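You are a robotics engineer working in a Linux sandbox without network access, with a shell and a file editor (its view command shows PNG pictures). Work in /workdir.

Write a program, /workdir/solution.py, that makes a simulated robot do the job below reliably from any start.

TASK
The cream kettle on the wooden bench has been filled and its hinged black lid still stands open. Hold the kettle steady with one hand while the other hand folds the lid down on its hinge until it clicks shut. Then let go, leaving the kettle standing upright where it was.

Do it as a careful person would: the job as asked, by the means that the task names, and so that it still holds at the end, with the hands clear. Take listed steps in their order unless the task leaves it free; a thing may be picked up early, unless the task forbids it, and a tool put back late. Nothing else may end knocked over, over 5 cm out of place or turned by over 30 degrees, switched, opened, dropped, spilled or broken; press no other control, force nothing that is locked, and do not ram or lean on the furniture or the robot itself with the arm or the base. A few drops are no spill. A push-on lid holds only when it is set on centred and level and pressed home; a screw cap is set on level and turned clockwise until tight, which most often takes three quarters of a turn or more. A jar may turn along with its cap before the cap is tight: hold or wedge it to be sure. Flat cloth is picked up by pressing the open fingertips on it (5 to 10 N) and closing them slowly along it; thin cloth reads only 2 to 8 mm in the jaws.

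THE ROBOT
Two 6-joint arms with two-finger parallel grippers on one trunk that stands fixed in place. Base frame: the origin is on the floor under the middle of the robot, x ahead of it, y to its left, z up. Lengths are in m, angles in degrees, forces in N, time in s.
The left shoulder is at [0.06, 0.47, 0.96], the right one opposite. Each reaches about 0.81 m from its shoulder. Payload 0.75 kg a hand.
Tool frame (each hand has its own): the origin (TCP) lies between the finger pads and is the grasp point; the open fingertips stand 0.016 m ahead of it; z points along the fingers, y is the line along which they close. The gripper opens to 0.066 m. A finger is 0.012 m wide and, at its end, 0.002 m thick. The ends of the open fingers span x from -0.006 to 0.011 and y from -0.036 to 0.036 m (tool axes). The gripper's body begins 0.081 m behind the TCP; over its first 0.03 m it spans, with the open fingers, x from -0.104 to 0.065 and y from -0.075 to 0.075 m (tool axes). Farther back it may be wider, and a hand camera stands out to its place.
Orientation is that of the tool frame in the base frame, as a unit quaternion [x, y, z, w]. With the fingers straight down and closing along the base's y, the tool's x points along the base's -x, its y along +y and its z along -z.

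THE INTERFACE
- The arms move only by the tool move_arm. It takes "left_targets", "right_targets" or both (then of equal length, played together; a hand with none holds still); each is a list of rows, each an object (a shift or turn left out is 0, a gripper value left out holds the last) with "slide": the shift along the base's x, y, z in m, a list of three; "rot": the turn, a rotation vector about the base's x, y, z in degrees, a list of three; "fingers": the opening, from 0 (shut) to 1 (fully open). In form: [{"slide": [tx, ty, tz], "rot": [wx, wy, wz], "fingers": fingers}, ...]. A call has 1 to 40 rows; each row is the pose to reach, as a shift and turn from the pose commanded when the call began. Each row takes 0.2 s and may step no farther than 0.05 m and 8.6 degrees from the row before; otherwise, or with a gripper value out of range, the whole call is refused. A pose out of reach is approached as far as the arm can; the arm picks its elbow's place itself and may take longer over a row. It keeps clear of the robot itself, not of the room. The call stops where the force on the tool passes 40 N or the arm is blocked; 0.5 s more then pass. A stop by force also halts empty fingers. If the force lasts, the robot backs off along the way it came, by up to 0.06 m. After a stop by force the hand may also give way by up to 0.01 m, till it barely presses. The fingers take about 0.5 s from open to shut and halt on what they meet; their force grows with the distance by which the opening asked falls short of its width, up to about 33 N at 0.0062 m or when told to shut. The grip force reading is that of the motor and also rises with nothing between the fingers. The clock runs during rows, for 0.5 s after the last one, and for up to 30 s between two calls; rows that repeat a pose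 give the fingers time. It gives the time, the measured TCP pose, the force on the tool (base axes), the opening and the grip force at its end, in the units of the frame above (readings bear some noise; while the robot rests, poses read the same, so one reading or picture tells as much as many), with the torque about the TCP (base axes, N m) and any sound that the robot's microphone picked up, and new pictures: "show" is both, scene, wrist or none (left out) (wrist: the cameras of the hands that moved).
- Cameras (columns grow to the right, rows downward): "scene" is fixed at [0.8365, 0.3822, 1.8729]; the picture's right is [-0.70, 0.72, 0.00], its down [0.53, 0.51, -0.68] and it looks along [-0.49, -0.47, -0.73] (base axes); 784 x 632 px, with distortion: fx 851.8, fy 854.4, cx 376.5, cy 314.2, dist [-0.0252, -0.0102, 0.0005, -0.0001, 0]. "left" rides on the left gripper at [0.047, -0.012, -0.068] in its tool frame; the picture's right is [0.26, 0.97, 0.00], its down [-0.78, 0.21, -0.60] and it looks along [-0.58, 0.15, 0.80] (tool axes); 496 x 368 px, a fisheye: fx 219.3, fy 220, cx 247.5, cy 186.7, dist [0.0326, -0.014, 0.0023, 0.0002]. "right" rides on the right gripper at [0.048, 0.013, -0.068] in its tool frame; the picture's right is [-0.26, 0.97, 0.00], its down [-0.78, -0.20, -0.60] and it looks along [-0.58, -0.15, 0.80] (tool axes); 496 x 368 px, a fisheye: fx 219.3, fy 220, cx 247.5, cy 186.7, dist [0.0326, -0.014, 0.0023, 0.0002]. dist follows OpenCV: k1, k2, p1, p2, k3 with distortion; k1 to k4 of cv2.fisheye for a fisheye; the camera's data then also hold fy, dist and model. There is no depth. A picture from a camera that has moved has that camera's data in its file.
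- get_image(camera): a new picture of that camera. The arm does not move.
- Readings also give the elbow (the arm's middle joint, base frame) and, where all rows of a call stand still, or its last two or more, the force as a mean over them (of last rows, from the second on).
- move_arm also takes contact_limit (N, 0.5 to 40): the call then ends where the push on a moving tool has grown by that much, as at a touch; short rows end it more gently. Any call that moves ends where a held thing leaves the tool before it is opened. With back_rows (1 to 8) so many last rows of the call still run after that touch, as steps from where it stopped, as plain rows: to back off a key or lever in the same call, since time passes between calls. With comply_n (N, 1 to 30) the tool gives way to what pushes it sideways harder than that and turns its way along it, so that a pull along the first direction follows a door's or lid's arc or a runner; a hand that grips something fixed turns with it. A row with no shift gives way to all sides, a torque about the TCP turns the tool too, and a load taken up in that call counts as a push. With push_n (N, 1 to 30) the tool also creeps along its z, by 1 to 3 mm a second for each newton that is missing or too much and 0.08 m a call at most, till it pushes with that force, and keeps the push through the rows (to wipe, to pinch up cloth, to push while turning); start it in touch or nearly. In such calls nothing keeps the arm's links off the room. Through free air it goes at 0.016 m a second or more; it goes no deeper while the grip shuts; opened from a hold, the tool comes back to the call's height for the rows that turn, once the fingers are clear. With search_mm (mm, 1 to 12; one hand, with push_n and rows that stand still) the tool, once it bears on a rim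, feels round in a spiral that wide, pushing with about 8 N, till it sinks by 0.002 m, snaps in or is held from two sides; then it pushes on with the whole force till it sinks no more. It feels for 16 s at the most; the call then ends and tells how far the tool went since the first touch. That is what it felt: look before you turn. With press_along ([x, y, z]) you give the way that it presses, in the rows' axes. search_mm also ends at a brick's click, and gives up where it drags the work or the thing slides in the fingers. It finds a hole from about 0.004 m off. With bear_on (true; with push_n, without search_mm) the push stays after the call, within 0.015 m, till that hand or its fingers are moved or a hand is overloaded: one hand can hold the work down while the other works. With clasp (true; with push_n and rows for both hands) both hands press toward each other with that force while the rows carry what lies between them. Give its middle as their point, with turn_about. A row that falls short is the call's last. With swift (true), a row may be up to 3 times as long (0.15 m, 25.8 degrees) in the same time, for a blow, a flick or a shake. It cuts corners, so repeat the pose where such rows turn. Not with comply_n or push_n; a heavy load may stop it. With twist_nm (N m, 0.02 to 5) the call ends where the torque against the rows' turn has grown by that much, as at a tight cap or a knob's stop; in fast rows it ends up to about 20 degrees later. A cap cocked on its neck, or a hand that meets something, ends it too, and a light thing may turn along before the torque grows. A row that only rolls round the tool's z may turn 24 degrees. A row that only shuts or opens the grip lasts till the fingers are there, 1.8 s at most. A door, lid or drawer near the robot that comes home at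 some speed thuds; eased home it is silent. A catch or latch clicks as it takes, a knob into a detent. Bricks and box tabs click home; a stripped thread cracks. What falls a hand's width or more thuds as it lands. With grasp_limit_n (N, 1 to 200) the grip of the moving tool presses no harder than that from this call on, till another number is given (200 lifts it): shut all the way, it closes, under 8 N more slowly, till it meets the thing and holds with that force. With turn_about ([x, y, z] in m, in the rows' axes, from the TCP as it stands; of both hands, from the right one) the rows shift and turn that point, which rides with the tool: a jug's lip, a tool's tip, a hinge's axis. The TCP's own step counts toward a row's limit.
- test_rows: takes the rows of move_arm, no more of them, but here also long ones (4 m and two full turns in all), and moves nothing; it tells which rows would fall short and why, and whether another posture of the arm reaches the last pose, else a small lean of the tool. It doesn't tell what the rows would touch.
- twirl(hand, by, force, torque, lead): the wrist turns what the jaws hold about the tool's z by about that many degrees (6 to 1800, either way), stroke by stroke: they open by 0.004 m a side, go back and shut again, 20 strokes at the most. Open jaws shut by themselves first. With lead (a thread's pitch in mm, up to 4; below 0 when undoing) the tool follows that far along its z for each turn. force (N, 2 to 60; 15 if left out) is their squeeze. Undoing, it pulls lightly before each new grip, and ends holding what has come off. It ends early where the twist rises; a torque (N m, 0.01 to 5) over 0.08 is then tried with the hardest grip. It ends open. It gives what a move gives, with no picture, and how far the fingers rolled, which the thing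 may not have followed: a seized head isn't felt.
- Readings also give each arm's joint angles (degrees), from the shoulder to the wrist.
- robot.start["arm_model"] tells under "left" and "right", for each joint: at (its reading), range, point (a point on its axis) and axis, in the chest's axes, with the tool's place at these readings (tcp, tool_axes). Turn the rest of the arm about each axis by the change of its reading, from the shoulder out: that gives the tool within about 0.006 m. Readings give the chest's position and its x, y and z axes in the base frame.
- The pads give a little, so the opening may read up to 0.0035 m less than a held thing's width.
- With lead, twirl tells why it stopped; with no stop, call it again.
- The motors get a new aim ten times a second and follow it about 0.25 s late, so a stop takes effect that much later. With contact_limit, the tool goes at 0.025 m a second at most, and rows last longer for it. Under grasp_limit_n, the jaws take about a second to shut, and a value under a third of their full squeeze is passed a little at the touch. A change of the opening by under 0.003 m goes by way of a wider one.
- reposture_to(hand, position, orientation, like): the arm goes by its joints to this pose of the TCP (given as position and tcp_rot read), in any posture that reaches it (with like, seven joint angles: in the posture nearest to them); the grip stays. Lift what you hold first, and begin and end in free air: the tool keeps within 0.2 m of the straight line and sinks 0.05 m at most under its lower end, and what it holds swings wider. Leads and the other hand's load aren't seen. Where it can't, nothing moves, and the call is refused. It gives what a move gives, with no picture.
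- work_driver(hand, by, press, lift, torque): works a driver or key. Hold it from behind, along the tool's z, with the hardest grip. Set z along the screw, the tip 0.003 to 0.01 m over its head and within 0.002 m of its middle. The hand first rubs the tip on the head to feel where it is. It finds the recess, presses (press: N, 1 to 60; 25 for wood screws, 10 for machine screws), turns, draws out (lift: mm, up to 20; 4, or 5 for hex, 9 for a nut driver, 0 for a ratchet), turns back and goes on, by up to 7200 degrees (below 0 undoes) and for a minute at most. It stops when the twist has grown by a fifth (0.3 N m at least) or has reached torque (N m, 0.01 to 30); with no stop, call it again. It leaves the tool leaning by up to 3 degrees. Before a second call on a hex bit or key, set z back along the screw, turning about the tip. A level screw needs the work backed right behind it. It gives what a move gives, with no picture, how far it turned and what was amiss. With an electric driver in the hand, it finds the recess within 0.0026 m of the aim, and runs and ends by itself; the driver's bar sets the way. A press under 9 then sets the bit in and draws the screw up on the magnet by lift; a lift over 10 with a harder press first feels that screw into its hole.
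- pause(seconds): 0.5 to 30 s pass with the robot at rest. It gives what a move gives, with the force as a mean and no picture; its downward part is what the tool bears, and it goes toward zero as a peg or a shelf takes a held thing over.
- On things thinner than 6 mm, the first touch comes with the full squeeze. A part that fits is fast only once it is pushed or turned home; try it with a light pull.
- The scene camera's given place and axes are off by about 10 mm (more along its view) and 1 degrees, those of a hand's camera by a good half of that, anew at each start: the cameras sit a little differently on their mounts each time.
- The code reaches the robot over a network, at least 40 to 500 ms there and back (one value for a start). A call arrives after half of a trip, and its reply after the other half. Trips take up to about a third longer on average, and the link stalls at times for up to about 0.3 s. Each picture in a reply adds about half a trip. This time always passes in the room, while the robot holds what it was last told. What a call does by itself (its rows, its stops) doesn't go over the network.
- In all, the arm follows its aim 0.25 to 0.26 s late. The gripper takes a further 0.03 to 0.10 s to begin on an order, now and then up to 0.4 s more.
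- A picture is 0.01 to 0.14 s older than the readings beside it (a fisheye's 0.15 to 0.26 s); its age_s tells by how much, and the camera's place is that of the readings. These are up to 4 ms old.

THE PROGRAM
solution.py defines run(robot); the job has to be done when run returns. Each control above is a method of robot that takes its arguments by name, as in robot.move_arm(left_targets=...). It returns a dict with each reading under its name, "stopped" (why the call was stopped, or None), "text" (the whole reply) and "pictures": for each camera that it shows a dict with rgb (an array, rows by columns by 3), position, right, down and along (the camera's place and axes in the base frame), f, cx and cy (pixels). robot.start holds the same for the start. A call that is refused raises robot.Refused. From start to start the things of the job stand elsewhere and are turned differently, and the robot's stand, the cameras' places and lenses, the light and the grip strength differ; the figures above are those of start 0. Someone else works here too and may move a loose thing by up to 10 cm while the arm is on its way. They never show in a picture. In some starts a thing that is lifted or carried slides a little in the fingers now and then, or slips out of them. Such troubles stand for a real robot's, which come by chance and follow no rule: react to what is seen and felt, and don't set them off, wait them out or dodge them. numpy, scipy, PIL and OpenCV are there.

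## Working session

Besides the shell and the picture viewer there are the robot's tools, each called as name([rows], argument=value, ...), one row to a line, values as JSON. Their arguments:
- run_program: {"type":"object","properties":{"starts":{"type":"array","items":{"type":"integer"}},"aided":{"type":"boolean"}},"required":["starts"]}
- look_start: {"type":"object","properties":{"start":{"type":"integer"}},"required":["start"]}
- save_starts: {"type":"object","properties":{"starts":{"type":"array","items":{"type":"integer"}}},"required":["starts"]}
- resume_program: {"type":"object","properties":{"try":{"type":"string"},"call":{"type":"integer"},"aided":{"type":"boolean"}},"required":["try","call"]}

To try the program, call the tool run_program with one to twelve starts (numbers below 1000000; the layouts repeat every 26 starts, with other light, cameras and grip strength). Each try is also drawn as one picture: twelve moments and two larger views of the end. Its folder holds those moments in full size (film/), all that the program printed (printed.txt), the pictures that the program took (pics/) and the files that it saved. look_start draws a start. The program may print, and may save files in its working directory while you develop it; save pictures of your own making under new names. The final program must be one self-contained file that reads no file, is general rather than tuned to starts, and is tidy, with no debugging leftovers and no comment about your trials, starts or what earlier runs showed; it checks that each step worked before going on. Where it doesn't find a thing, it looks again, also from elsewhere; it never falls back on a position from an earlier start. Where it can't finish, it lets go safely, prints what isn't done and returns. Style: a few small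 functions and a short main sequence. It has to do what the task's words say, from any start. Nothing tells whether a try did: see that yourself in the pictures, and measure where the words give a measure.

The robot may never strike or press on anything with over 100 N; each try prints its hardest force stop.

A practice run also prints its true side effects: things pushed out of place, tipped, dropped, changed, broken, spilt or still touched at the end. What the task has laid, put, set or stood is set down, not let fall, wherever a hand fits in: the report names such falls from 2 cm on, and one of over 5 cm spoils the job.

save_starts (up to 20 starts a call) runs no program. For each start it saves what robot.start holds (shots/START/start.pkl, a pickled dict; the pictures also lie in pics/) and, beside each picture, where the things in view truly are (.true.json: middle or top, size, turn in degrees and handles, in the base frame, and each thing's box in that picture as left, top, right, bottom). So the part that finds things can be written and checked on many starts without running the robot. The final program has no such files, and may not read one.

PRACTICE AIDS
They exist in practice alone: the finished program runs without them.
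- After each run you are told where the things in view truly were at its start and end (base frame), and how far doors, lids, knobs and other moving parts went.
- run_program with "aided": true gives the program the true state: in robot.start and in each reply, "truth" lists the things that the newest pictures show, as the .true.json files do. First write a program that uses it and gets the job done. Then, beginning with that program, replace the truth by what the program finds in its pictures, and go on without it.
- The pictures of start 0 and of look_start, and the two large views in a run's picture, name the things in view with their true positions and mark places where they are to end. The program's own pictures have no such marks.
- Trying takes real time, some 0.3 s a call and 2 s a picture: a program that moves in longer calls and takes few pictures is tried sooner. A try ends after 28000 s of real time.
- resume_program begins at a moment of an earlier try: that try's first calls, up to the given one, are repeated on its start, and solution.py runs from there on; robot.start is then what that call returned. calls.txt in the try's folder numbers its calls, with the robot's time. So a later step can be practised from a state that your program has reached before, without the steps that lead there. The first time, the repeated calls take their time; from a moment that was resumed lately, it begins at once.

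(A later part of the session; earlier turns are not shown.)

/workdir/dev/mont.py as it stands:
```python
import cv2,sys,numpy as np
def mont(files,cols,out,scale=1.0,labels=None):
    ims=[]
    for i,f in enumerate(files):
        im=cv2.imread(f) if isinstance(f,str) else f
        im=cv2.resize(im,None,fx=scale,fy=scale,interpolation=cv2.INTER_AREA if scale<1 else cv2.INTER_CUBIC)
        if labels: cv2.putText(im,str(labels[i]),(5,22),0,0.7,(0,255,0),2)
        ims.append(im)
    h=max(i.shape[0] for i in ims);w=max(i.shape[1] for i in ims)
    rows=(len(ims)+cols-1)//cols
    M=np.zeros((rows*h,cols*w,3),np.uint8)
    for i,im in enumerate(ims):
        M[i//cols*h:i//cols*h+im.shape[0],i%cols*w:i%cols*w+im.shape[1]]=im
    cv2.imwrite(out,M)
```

View /workdir/dev/m1.png

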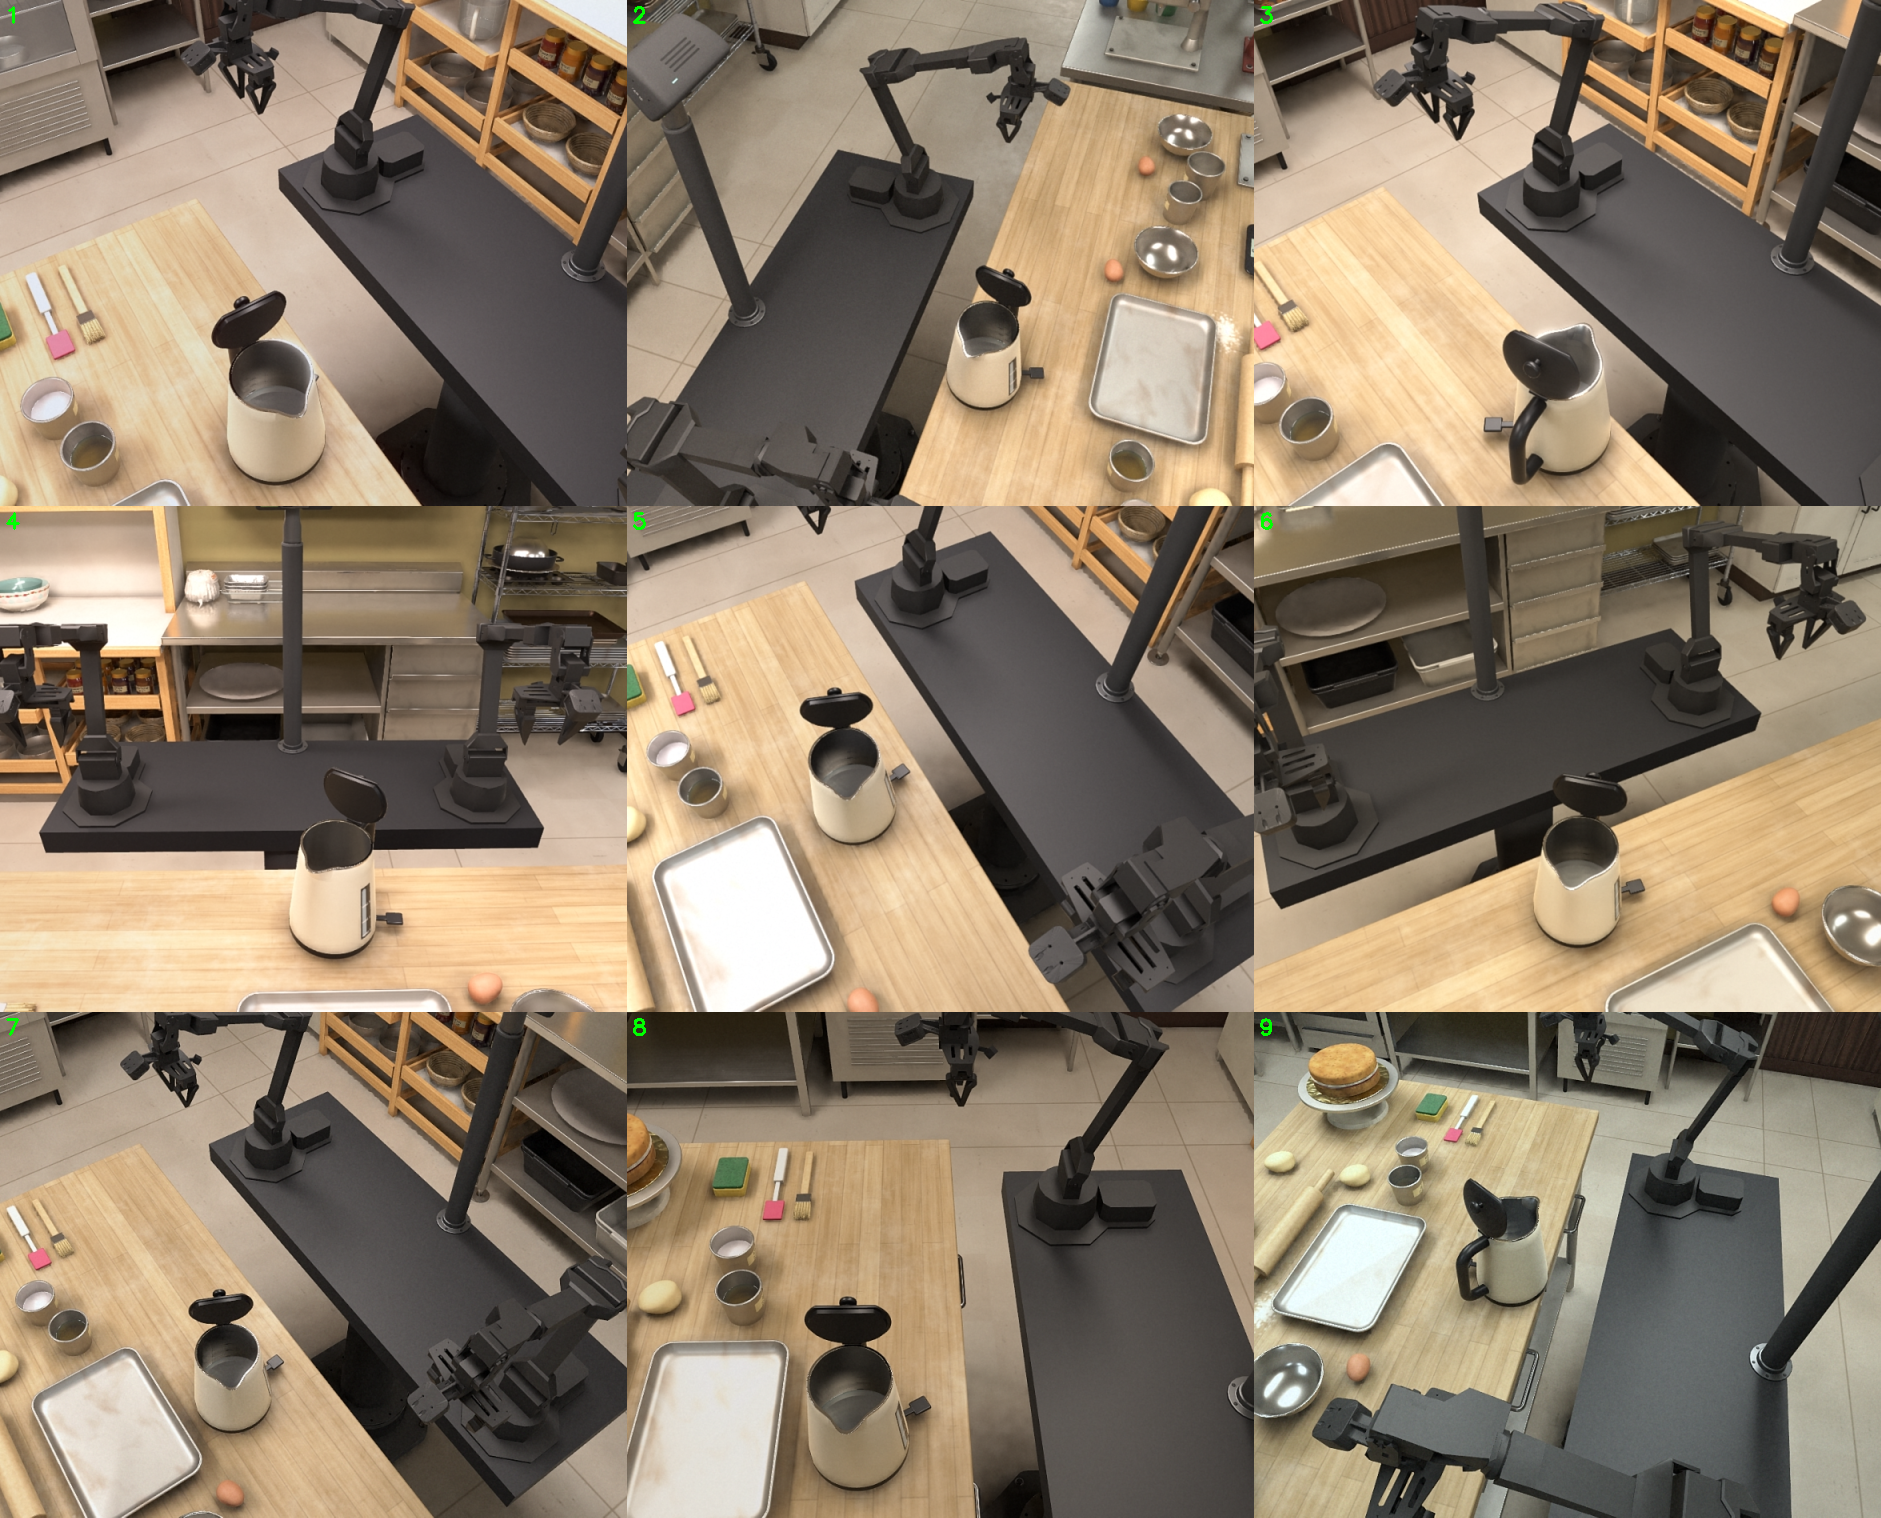

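View /workdir/dev/m2.png

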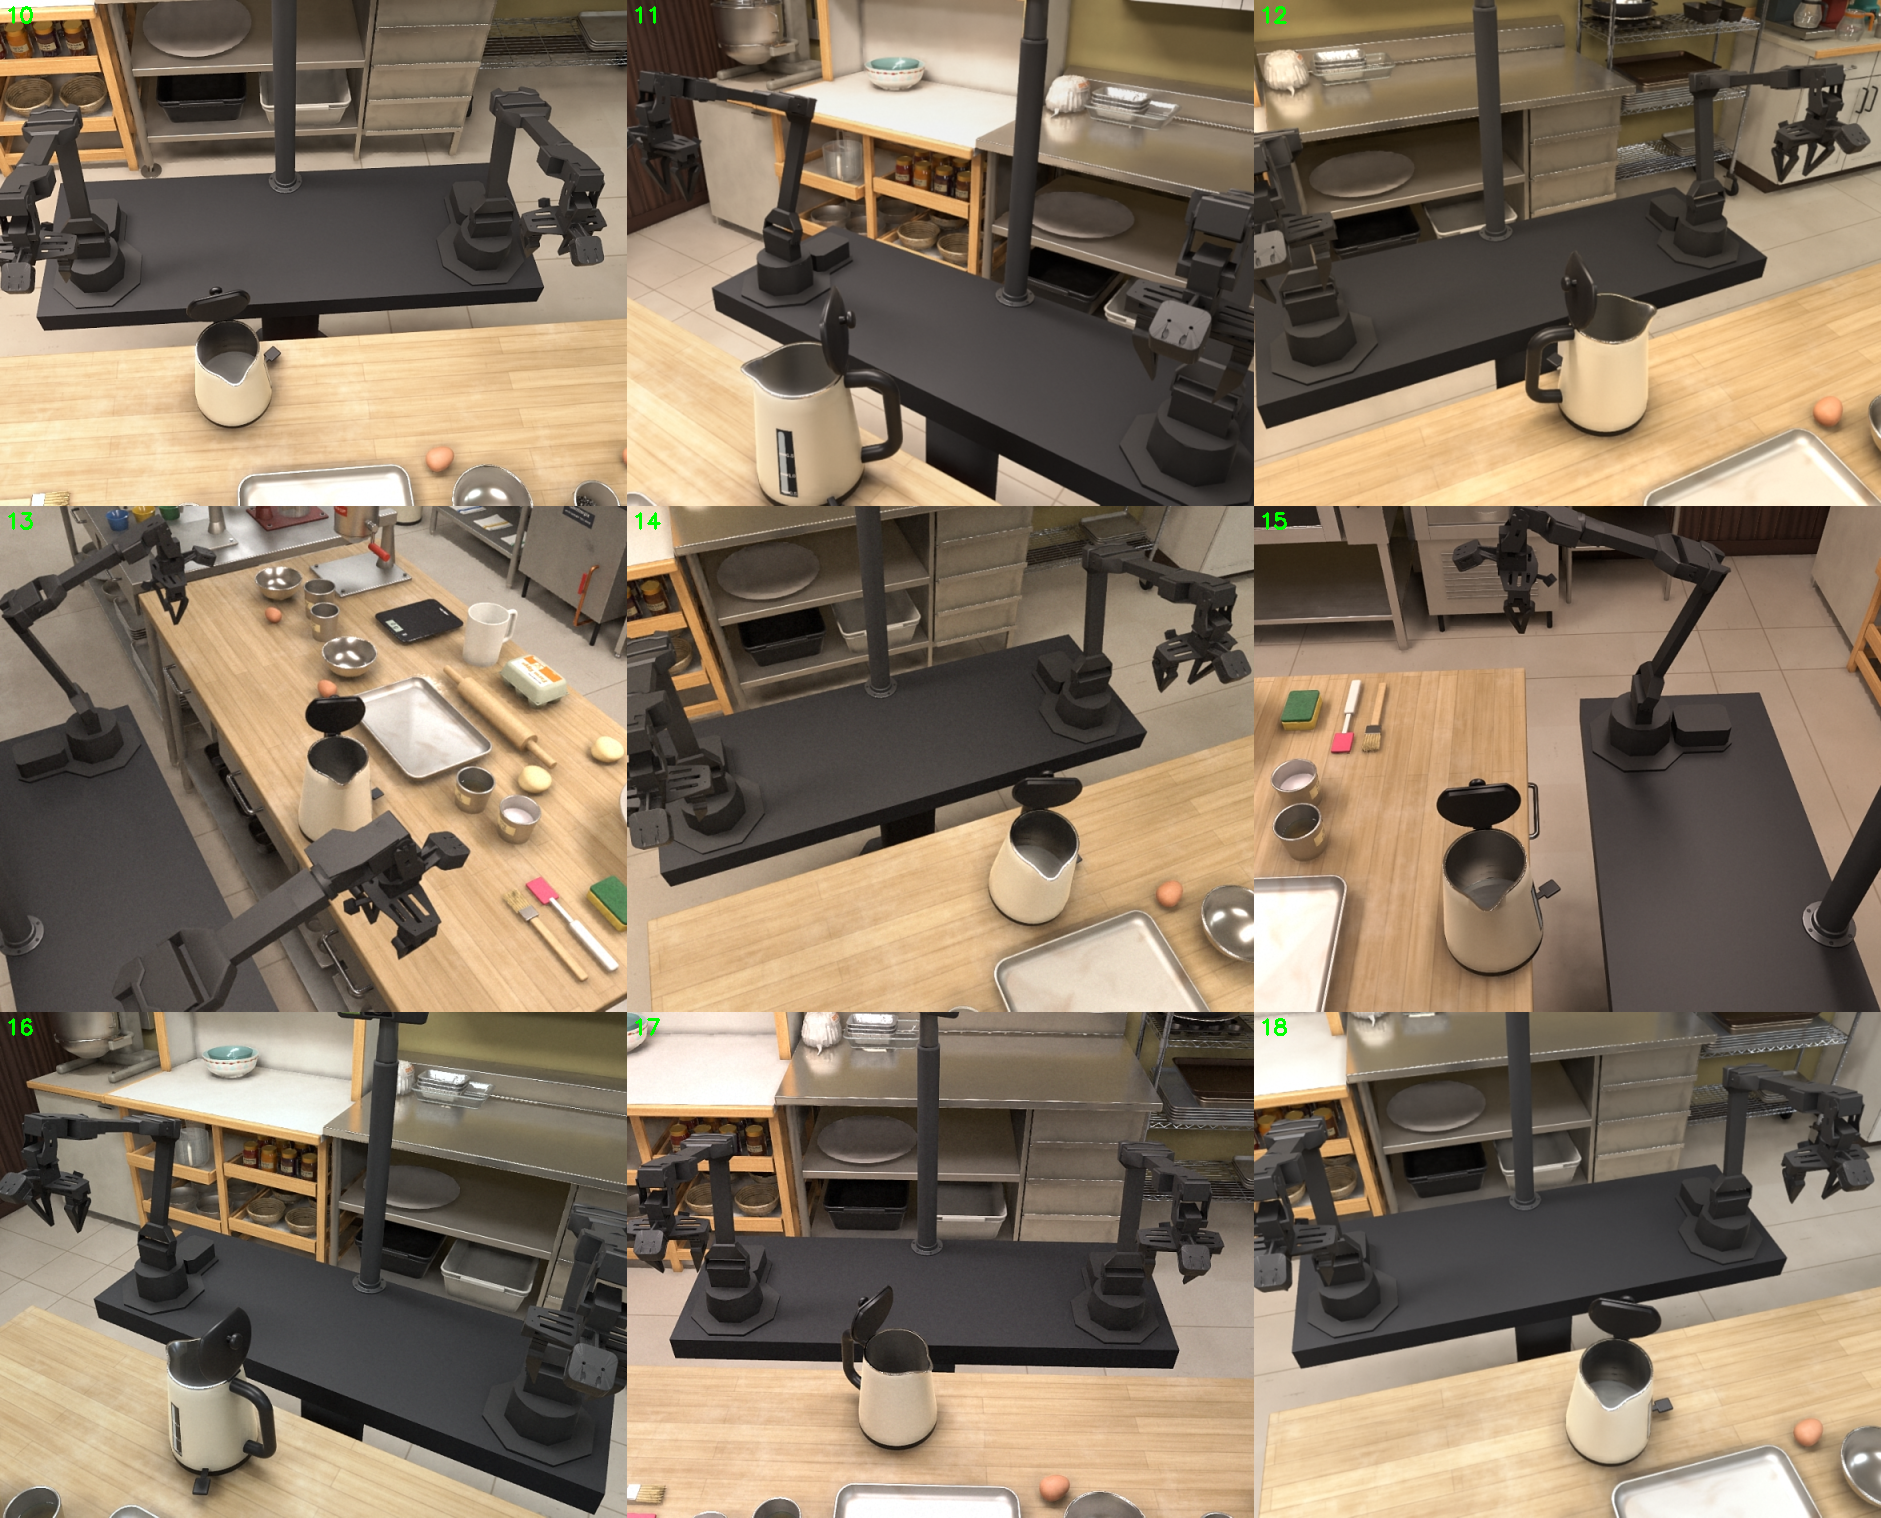

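```bash
cd /workdir; python3 -c "
import json,pickle,numpy as np
for i in range(40):
    t=json.load(open(f'shots/{i}/pics/000_scene.true.json'))['things']
    k=t[0];l=t[1]
    s=pickle.load(open(f'shots/{i}/start.pkl','rb'))
    c=s['pictures']['scene']
    print(i,k['centre'],k['size'],k['yaw'],k['handles'],l['now'],c['position'],c['f'],c['rgb'].shape,s['left_position'],s['right_position'],s['chest position'])
"
python3 -c "
import sys,json; sys.path.insert(0,'dev')
from mont import *
ims=[]
L=[0,3,11,12,16,9,15,8,20,21,22,23,24,25,17,4]
for i in L:
    t=json.load(open(f'shots/{i}/pics/000_scene.true.json'))['things']
    b=t[0]['box'];b2=t[1]['box']
    cx=(b[0]+b[2])//2; cy=(min(b[1],b2[1])+b[3])//2
    im=cv2.copyMakeBorder(cv2.imread(f'shots/{i}/pics/000_scene.png'),200,200,200,200,0)
    ims.append(im[cy+200-150:cy+200+150,cx+200-120:cx+200+120])
mont(ims,4,'dev/m1.png',1.7,L)
"
```

```text
0 [0.466, -0.013, 0.978] [0.219, 0.156, 0.196] -176.0 [[0.372, -0.02, 0.993]] 81.8 [0.8365 0.3822 1.8729] 851.8 (632, 784, 3) [0.3002, 0.4698, 1.1575] [0.3004, -0.4705, 1.1582] [0.0001, -0.0001, 0.9599]
1 [0.536, -0.003, 0.978] [0.219, 0.156, 0.196] -89.0 [[0.537, -0.097, 0.993]] 81.8 [0.7636 0.5091 1.8913] 851.8 (632, 784, 3) [0.3002, 0.4706, 1.1583] [0.3005, -0.4702, 1.1587] [-0.0, 0.0, 0.96]
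2 [0.388, 0.018, 0.978] [0.219, 0.156, 0.196] 78.0 [[0.408, 0.109, 0.993]] 81.8 [ 0.534  -0.7444  2.1679] 851.8 (632, 784, 3) [0.3001, 0.4699, 1.158] [0.3005, -0.4697, 1.158] [-0.0001, -0.0, 0.9602]
3 [0.461, 0.023, 0.978] [0.219, 0.156, 0.196] 20.0 [[0.549, 0.055, 0.993]] 81.8 [0.7711 0.427  1.8843] 851.8 (632, 784, 3) [0.3002, 0.4701, 1.1583] [0.3002, -0.47, 1.1584] [-0.0, 0.0001, 0.9601]
4 [0.469, 0.084, 0.978] [0.219, 0.156, 0.196] 146.0 [[0.392, 0.137, 0.993]] 81.8 [ 1.1722 -0.0125  1.6657] 672.1 (632, 784, 3) [0.3006, 0.4701, 1.1579] [0.3005, -0.4702, 1.158] [-0.0002, -0.0001, 0.9599]
5 [0.444, -0.014, 0.978] [0.219, 0.156, 0.196] -110.0 [[0.413, -0.102, 0.993]] 81.8 [0.5735 0.5159 1.9082] 730.6 (632, 784, 3) [0.3001, 0.47, 1.1582] [0.3004, -0.4697, 1.1585] [0.0001, 0.0001, 0.9601]
6 [0.458, -0.07, 0.978] [0.219, 0.156, 0.196] 140.0 [[0.386, -0.01, 0.993]] 81.8 [ 0.9226 -0.362   1.8241] 718.8 (632, 784, 3) [0.3007, 0.47, 1.1579] [0.3009, -0.4703, 1.1584] [0.0, -0.0, 0.9601]
7 [0.521, 0.098, 0.978] [0.219, 0.156, 0.196] -114.0 [[0.483, 0.013, 0.993]] 81.8 [0.788  0.7217 2.1784] 851.8 (632, 784, 3) [0.3001, 0.4703, 1.1584] [0.3005, -0.4698, 1.1581] [-0.0001, -0.0001, 0.9599]
8 [0.478, 0.059, 0.978] [0.219, 0.156, 0.196] -90.0 [[0.477, -0.035, 0.993]] 81.8 [0.3854 0.5761 1.8891] 851.8 (632, 784, 3) [0.3005, 0.4704, 1.158] [0.3004, -0.4704, 1.1587] [-0.0002, 0.0001, 0.9599]
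9 [0.388, -0.018, 0.978] [0.219, 0.156, 0.196] 59.0 [[0.436, 0.062, 0.993]] 81.8 [0.1266 0.6206 1.8143] 648.5 (632, 784, 3) [0.3005, 0.4698, 1.1584] [0.3006, -0.4702, 1.1584] [-0.0, 0.0, 0.96]
10 [0.389, -0.152, 0.978] [0.219, 0.156, 0.196] -168.0 [[0.298, -0.171, 0.993]] 81.8 [ 1.0451 -0.0785  2.1991] 847.2 (632, 784, 3) [0.3005, 0.4703, 1.1575] [0.3005, -0.4696, 1.158] [-0.0, -0.0, 0.9601]
11 [0.448, 0.049, 0.978] [0.219, 0.156, 0.196] 125.0 [[0.395, 0.126, 0.993]] 81.8 [0.9289 0.5697 1.6288] 793.2 (632, 784, 3) [0.3001, 0.47, 1.1577] [0.3009, -0.4704, 1.1581] [0.0001, -0.0, 0.9601]
12 [0.448, -0.067, 0.978] [0.219, 0.156, 0.196] -98.0 [[0.434, -0.16, 0.993]] 81.8 [ 1.0261 -0.3969  1.6657] 706.7 (632, 784, 3) [0.3004, 0.4706, 1.158] [0.3004, -0.47, 1.1582] [0.0001, -0.0001, 0.9601]
13 [0.465, -0.02, 0.978] [0.219, 0.156, 0.196] 69.0 [[0.498, 0.068, 0.993]] 81.8 [-0.0375 -0.8859  1.9792] 851.8 (632, 784, 3) [0.3005, 0.4706, 1.1581] [0.3004, -0.4699, 1.1587] [-0.0001, 0.0001, 0.9602]
14 [0.454, 0.109, 0.978] [0.219, 0.156, 0.196] 160.0 [[0.366, 0.14, 0.993]] 81.8 [ 0.8731 -0.2652  1.9022] 691.1 (632, 784, 3) [0.3002, 0.4696, 1.1582] [0.3005, -0.4698, 1.1585] [-0.0001, -0.0, 0.9599]
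15 [0.362, -0.021, 0.978] [0.219, 0.156, 0.196] -85.0 [[0.369, -0.115, 0.993]] 81.8 [0.2762 0.5857 1.8769] 851.8 (632, 784, 3) [0.3001, 0.4701, 1.1581] [0.3002, -0.4701, 1.1585] [-0.0, -0.0, 0.9599]
16 [0.425, -0.017, 0.978] [0.219, 0.156, 0.196] 85.0 [[0.434, 0.076, 0.993]] 81.8 [0.9444 0.4109 1.7184] 707.5 (632, 784, 3) [0.3001, 0.4703, 1.1584] [0.3006, -0.4701, 1.1585] [0.0, -0.0001, 0.9601]
17 [0.413, -0.07, 0.978] [0.219, 0.156, 0.196] -124.0 [[0.36, -0.147, 0.993]] 81.8 [1.32   0.0258 1.9713] 851.8 (632, 784, 3) [0.3007, 0.4703, 1.1577] [0.3003, -0.4699, 1.1582] [0.0, -0.0001, 0.9601]
18 [0.507, 0.014, 0.978] [0.219, 0.156, 0.196] 153.0 [[0.424, 0.057, 0.993]] 81.8 [ 1.0304 -0.2262  1.8454] 702.1 (632, 784, 3) [0.3005, 0.4698, 1.158] [0.3009, -0.4703, 1.1586] [-0.0, -0.0, 0.9599]
19 [0.408, -0.09, 0.978] [0.219, 0.156, 0.196] 166.0 [[0.318, -0.068, 0.993]] 81.8 [ 0.7579 -0.4212  1.8617] 851.8 (632, 784, 3) [0.3005, 0.4696, 1.1576] [0.3004, -0.4698, 1.1584] [-0.0001, -0.0, 0.9602]
20 [0.465, -0.008, 0.978] [0.219, 0.156, 0.196] 175.0 [[0.371, 0.0, 0.993]] 81.8 [ 1.0042 -0.192   1.818 ] 665.8 (632, 784, 3) [0.3002, 0.4699, 1.1584] [0.3006, -0.4699, 1.1584] [-0.0001, -0.0001, 0.9599]
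21 [0.455, -0.066, 0.978] [0.219, 0.156, 0.196] 58.0 [[0.504, 0.013, 0.993]] 81.8 [-0.4406 -0.7008  1.8303] 851.8 (632, 784, 3) [0.3005, 0.4705, 1.1579] [0.3006, -0.4701, 1.1582] [-0.0, -0.0, 0.9599]
22 [0.533, 0.027, 0.978] [0.219, 0.156, 0.196] -75.0 [[0.556, -0.064, 0.993]] 81.8 [0.6887 0.7171 1.726 ] 851.8 (632, 784, 3) [0.3005, 0.4699, 1.1576] [0.3007, -0.4702, 1.1583] [-0.0, -0.0001, 0.9598]
23 [0.445, -0.002, 0.978] [0.219, 0.156, 0.196] 161.0 [[0.357, 0.028, 0.993]] 81.8 [ 0.9984 -0.0568  1.8332] 654.5 (632, 784, 3) [0.3004, 0.4706, 1.1585] [0.3002, -0.4698, 1.1584] [0.0002, 0.0, 0.9601]
24 [0.439, -0.104, 0.978] [0.219, 0.156, 0.196] 6.0 [[0.532, -0.094, 0.993]] 81.8 [ 0.1046 -0.6475  1.7663] 712.6 (632, 784, 3) [0.3005, 0.4697, 1.1576] [0.3004, -0.4698, 1.158] [-0.0001, 0.0002, 0.9599]
25 [0.45, 0.037, 0.978] [0.219, 0.156, 0.196] 138.0 [[0.38, 0.099, 0.993]] 81.8 [ 0.257  -0.7103  1.7402] 851.8 (632, 784, 3) [0.3005, 0.4698, 1.1583] [0.3001, -0.4701, 1.1581] [0.0001, 0.0, 0.9601]
26 [0.466, -0.013, 0.978] [0.219, 0.156, 0.196] -176.0 [[0.372, -0.02, 0.993]] 81.8 [1.0927 0.1009 1.7397] 659.1 (632, 784, 3) [0.3005, 0.4701, 1.1575] [0.3006, -0.4704, 1.1583] [-0.0, -0.0002, 0.96]
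27 [0.536, -0.003, 0.978] [0.219, 0.156, 0.196] -89.0 [[0.537, -0.097, 0.993]] 81.8 [1.0976 0.3249 1.7615] 739.7 (632, 784, 3) [0.3002, 0.4706, 1.1583] [0.3004, -0.4703, 1.1584] [-0.0, 0.0, 0.9601]
28 [0.388, 0.018, 0.978] [0.219, 0.156, 0.196] 78.0 [[0.408, 0.109, 0.993]] 81.8 [ 0.3488 -0.785   2.1613] 851.8 (632, 784, 3) [0.3002, 0.47, 1.1581] [0.3007, -0.4697, 1.1582] [0.0002, -0.0001, 0.96]
29 [0.461, 0.023, 0.978] [0.219, 0.156, 0.196] 20.0 [[0.549, 0.055, 0.993]] 81.8 [ 0.3112 -0.6926  1.7735] 851.8 (632, 784, 3) [0.3004, 0.4702, 1.1581] [0.3002, -0.4701, 1.1586] [-0.0001, -0.0001, 0.9599]
30 [0.469, 0.084, 0.978] [0.219, 0.156, 0.196] 146.0 [[0.392, 0.137, 0.993]] 81.8 [ 0.9966 -0.1167  1.862 ] 669.2 (632, 784, 3) [0.3006, 0.4701, 1.158] [0.3004, -0.4702, 1.1581] [-0.0001, -0.0001, 0.9599]
31 [0.444, -0.014, 0.978] [0.219, 0.156, 0.196] -110.0 [[0.413, -0.102, 0.993]] 81.8 [0.8013 0.459  1.8427] 851.8 (632, 784, 3) [0.3002, 0.4699, 1.1583] [0.3007, -0.4699, 1.1585] [-0.0001, -0.0001, 0.96]
32 [0.458, -0.07, 0.978] [0.219, 0.156, 0.196] 140.0 [[0.386, -0.01, 0.993]] 81.8 [ 0.923  -0.283   1.8626] 693.4 (632, 784, 3) [0.3005, 0.4701, 1.1579] [0.3008, -0.4704, 1.1583] [0.0001, -0.0, 0.9598]
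33 [0.521, 0.098, 0.978] [0.219, 0.156, 0.196] -114.0 [[0.483, 0.013, 0.993]] 81.8 [0.9371 0.2901 1.9136] 731.2 (632, 784, 3) [0.2998, 0.4704, 1.1581] [0.3006, -0.4698, 1.1582] [-0.0001, 0.0002, 0.96]
34 [0.478, 0.059, 0.978] [0.219, 0.156, 0.196] -90.0 [[0.477, -0.035, 0.993]] 81.8 [0.3383 0.5579 1.9015] 851.8 (632, 784, 3) [0.3007, 0.4702, 1.158] [0.3004, -0.4704, 1.1585] [-0.0, -0.0001, 0.9603]
35 [0.388, -0.018, 0.978] [0.219, 0.156, 0.196] 59.0 [[0.436, 0.062, 0.993]] 81.8 [ 1.0971 -0.0744  1.6269] 628.1 (632, 784, 3) [0.3004, 0.4698, 1.1582] [0.3005, -0.4701, 1.1585] [0.0001, -0.0, 0.9598]
36 [0.389, -0.152, 0.978] [0.219, 0.156, 0.196] -168.0 [[0.298, -0.171, 0.993]] 81.8 [1.0013 0.2895 1.6938] 656.4 (632, 784, 3) [0.3003, 0.4703, 1.1576] [0.3004, -0.4698, 1.1581] [-0.0, 0.0001, 0.9599]
37 [0.448, 0.049, 0.978] [0.219, 0.156, 0.196] 125.0 [[0.395, 0.126, 0.993]] 81.8 [ 0.1986 -0.6493  1.7946] 851.8 (632, 784, 3) [0.2999, 0.4701, 1.1578] [0.3009, -0.4703, 1.1579] [-0.0, 0.0001, 0.96]
38 [0.448, -0.067, 0.978] [0.219, 0.156, 0.196] -98.0 [[0.434, -0.16, 0.993]] 81.8 [0.559  0.7158 1.7121] 707.9 (632, 784, 3) [0.3003, 0.4705, 1.1578] [0.3005, -0.4701, 1.1579] [-0.0002, 0.0, 0.96]
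39 [0.465, -0.02, 0.978] [0.219, 0.156, 0.196] 69.0 [[0.498, 0.068, 0.993]] 81.8 [ 0.6213 -0.7481  2.1756] 851.8 (632, 784, 3) [0.3005, 0.4705, 1.1581] [0.3004, -0.47, 1.1585] [-0.0001, -0.0001, 0.96]
```

View /workdir/dev/m1.png

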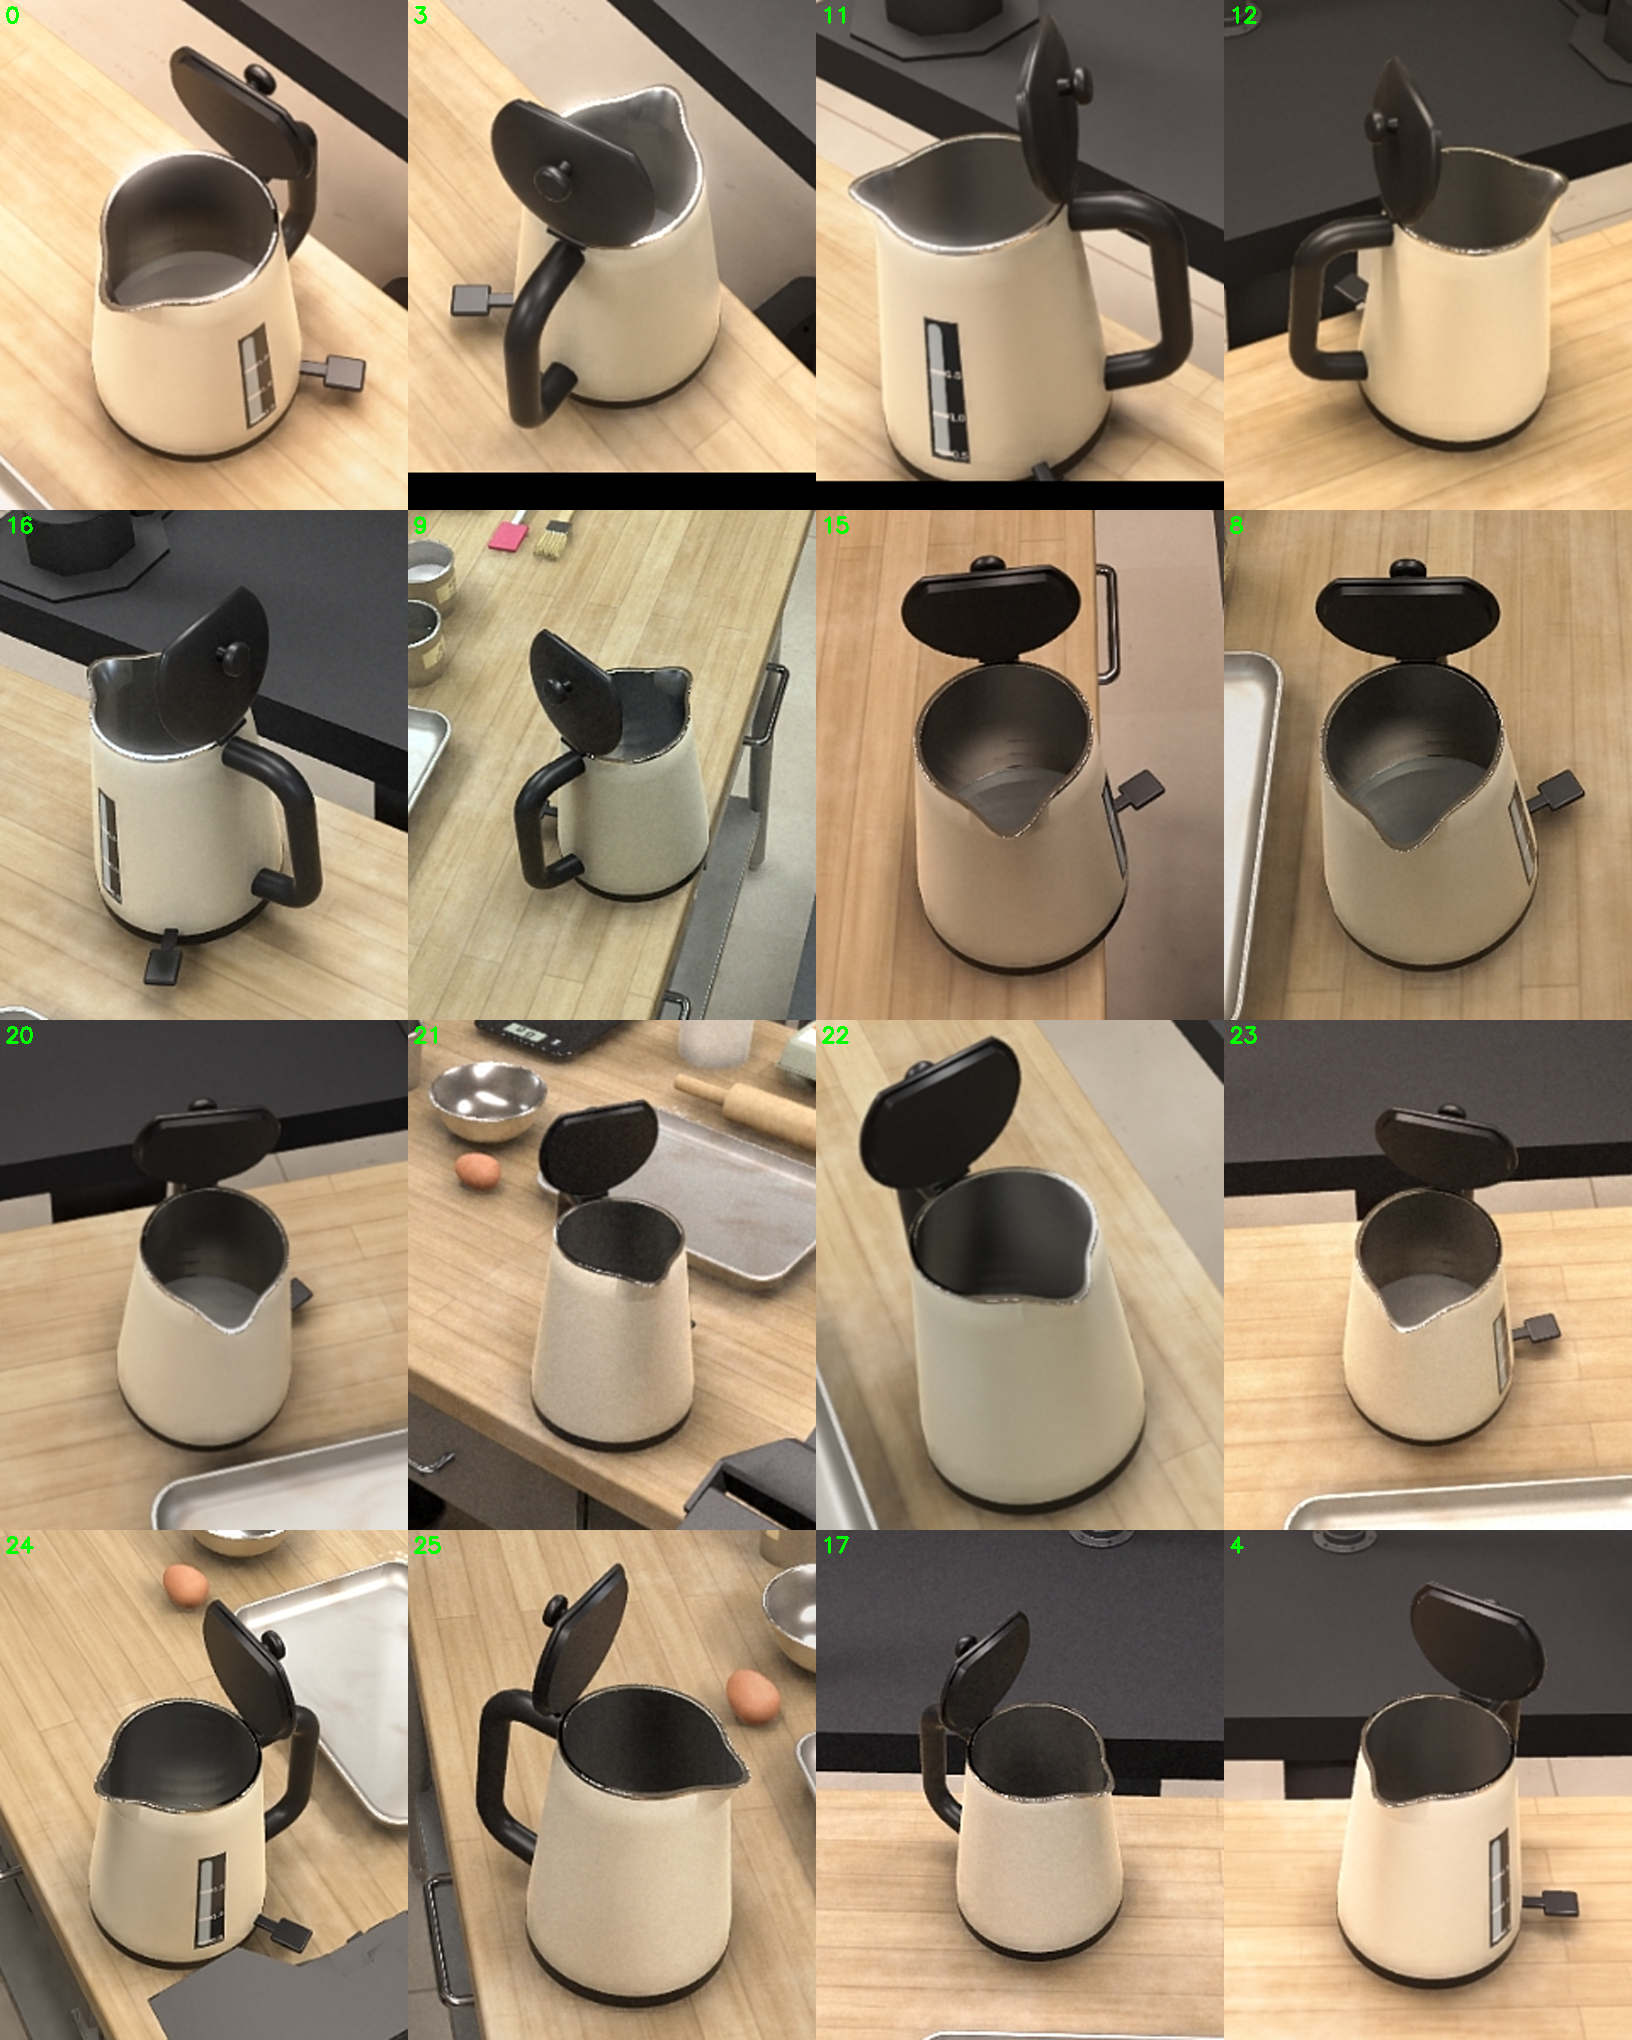

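```bash
cd /workdir; cat > dev/shape.py <<'E'
# fit the kettle's shape to many scene pictures
import json,pickle,numpy as np,cv2,sys
from scipy.spatial.transform import Rotation as Rot
from scipy.ndimage import map_coordinates
sys.path.insert(0,'dev')
from mont import mont
def project(cam,P):
    R=np.array([cam['right'],cam['down'],cam['along']]); q=(P-cam['position'])@R.T
    d=cam['dist']
    if cam['model']=='fisheye':
        r=np.hypot(q[...,0],q[...,1])+1e-9; t=np.arctan2(r,q[...,2]);t2=t*t
        s=t*(1+t2*(d[0]+t2*(d[1]+t2*(d[2]+t2*d[3]))))/r; x=q[...,0]*s;y=q[...,1]*s
    else:
        a=q[...,0]/q[...,2];b=q[...,1]/q[...,2];r2=a*a+b*b;k=1+r2*(d[0]+r2*(d[1]+r2*d[4]))
        x=a*k+2*d[2]*a*b+d[3]*(r2+2*a*a);y=b*k+d[2]*(r2+2*b*b)+2*d[3]*a*b
    return np.stack([cam['f']*x+cam['cx'],cam['fy']*y+cam['cy']],-1)
def truth(i):
    t=json.load(open(f'shots/{i}/pics/000_scene.true.json'))['things']
    k=t[0]; yaw=np.radians(k['yaw']); c=np.array(k['centre']); c[2]=0.88
    return c-0.0315*np.array([np.cos(yaw),np.sin(yaw),0]),yaw
def load(i): return pickle.load(open(f'shots/{i}/start.pkl','rb'))
if __name__=='__main__':
  # rectified views onto the kettle's mid plane
  ims=[];L=[11,12,25,35]
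  for i in L:
    cam=load(i)['pictures']['scene'];o,yaw=truth(i);R=Rot.from_rotvec([0,0,yaw]).as_matrix()
    X,Z=np.meshgrid(np.arange(-.13,.19,.0004),np.arange(.36,-.06,-.0004))
    P=np.stack([X,0*X,Z],-1)@R.T+o
    uv=project(cam,P).astype(np.float32)
    im=cv2.remap(cam['rgb'][...,::-1],uv[...,0],uv[...,1],cv2.INTER_CUBIC)
    im=(255*(im/255.)**0.6).astype(np.uint8)
    for x in np.arange(-.12,.19,.02):
        u=int((x+.13)/.0004);cv2.line(im,(u,0),(u,1100),(255,120,0),1);cv2.putText(im,f'{x*1000:.0f}',(u,40),0,.4,(0,0,255))
    for z in np.arange(-.04,.36,.02):
        v=int((.36-z)/.0004);cv2.line(im,(0,v),(900,v),(255,120,0),1);cv2.putText(im,f'{z*1000:.0f}',(0,v),0,.4,(0,0,255))
    ims.append(im)
  mont(ims[:2],2,'dev/m1.png',1,L)
E
python3 dev/shape.py
```

```text
(no output)
```

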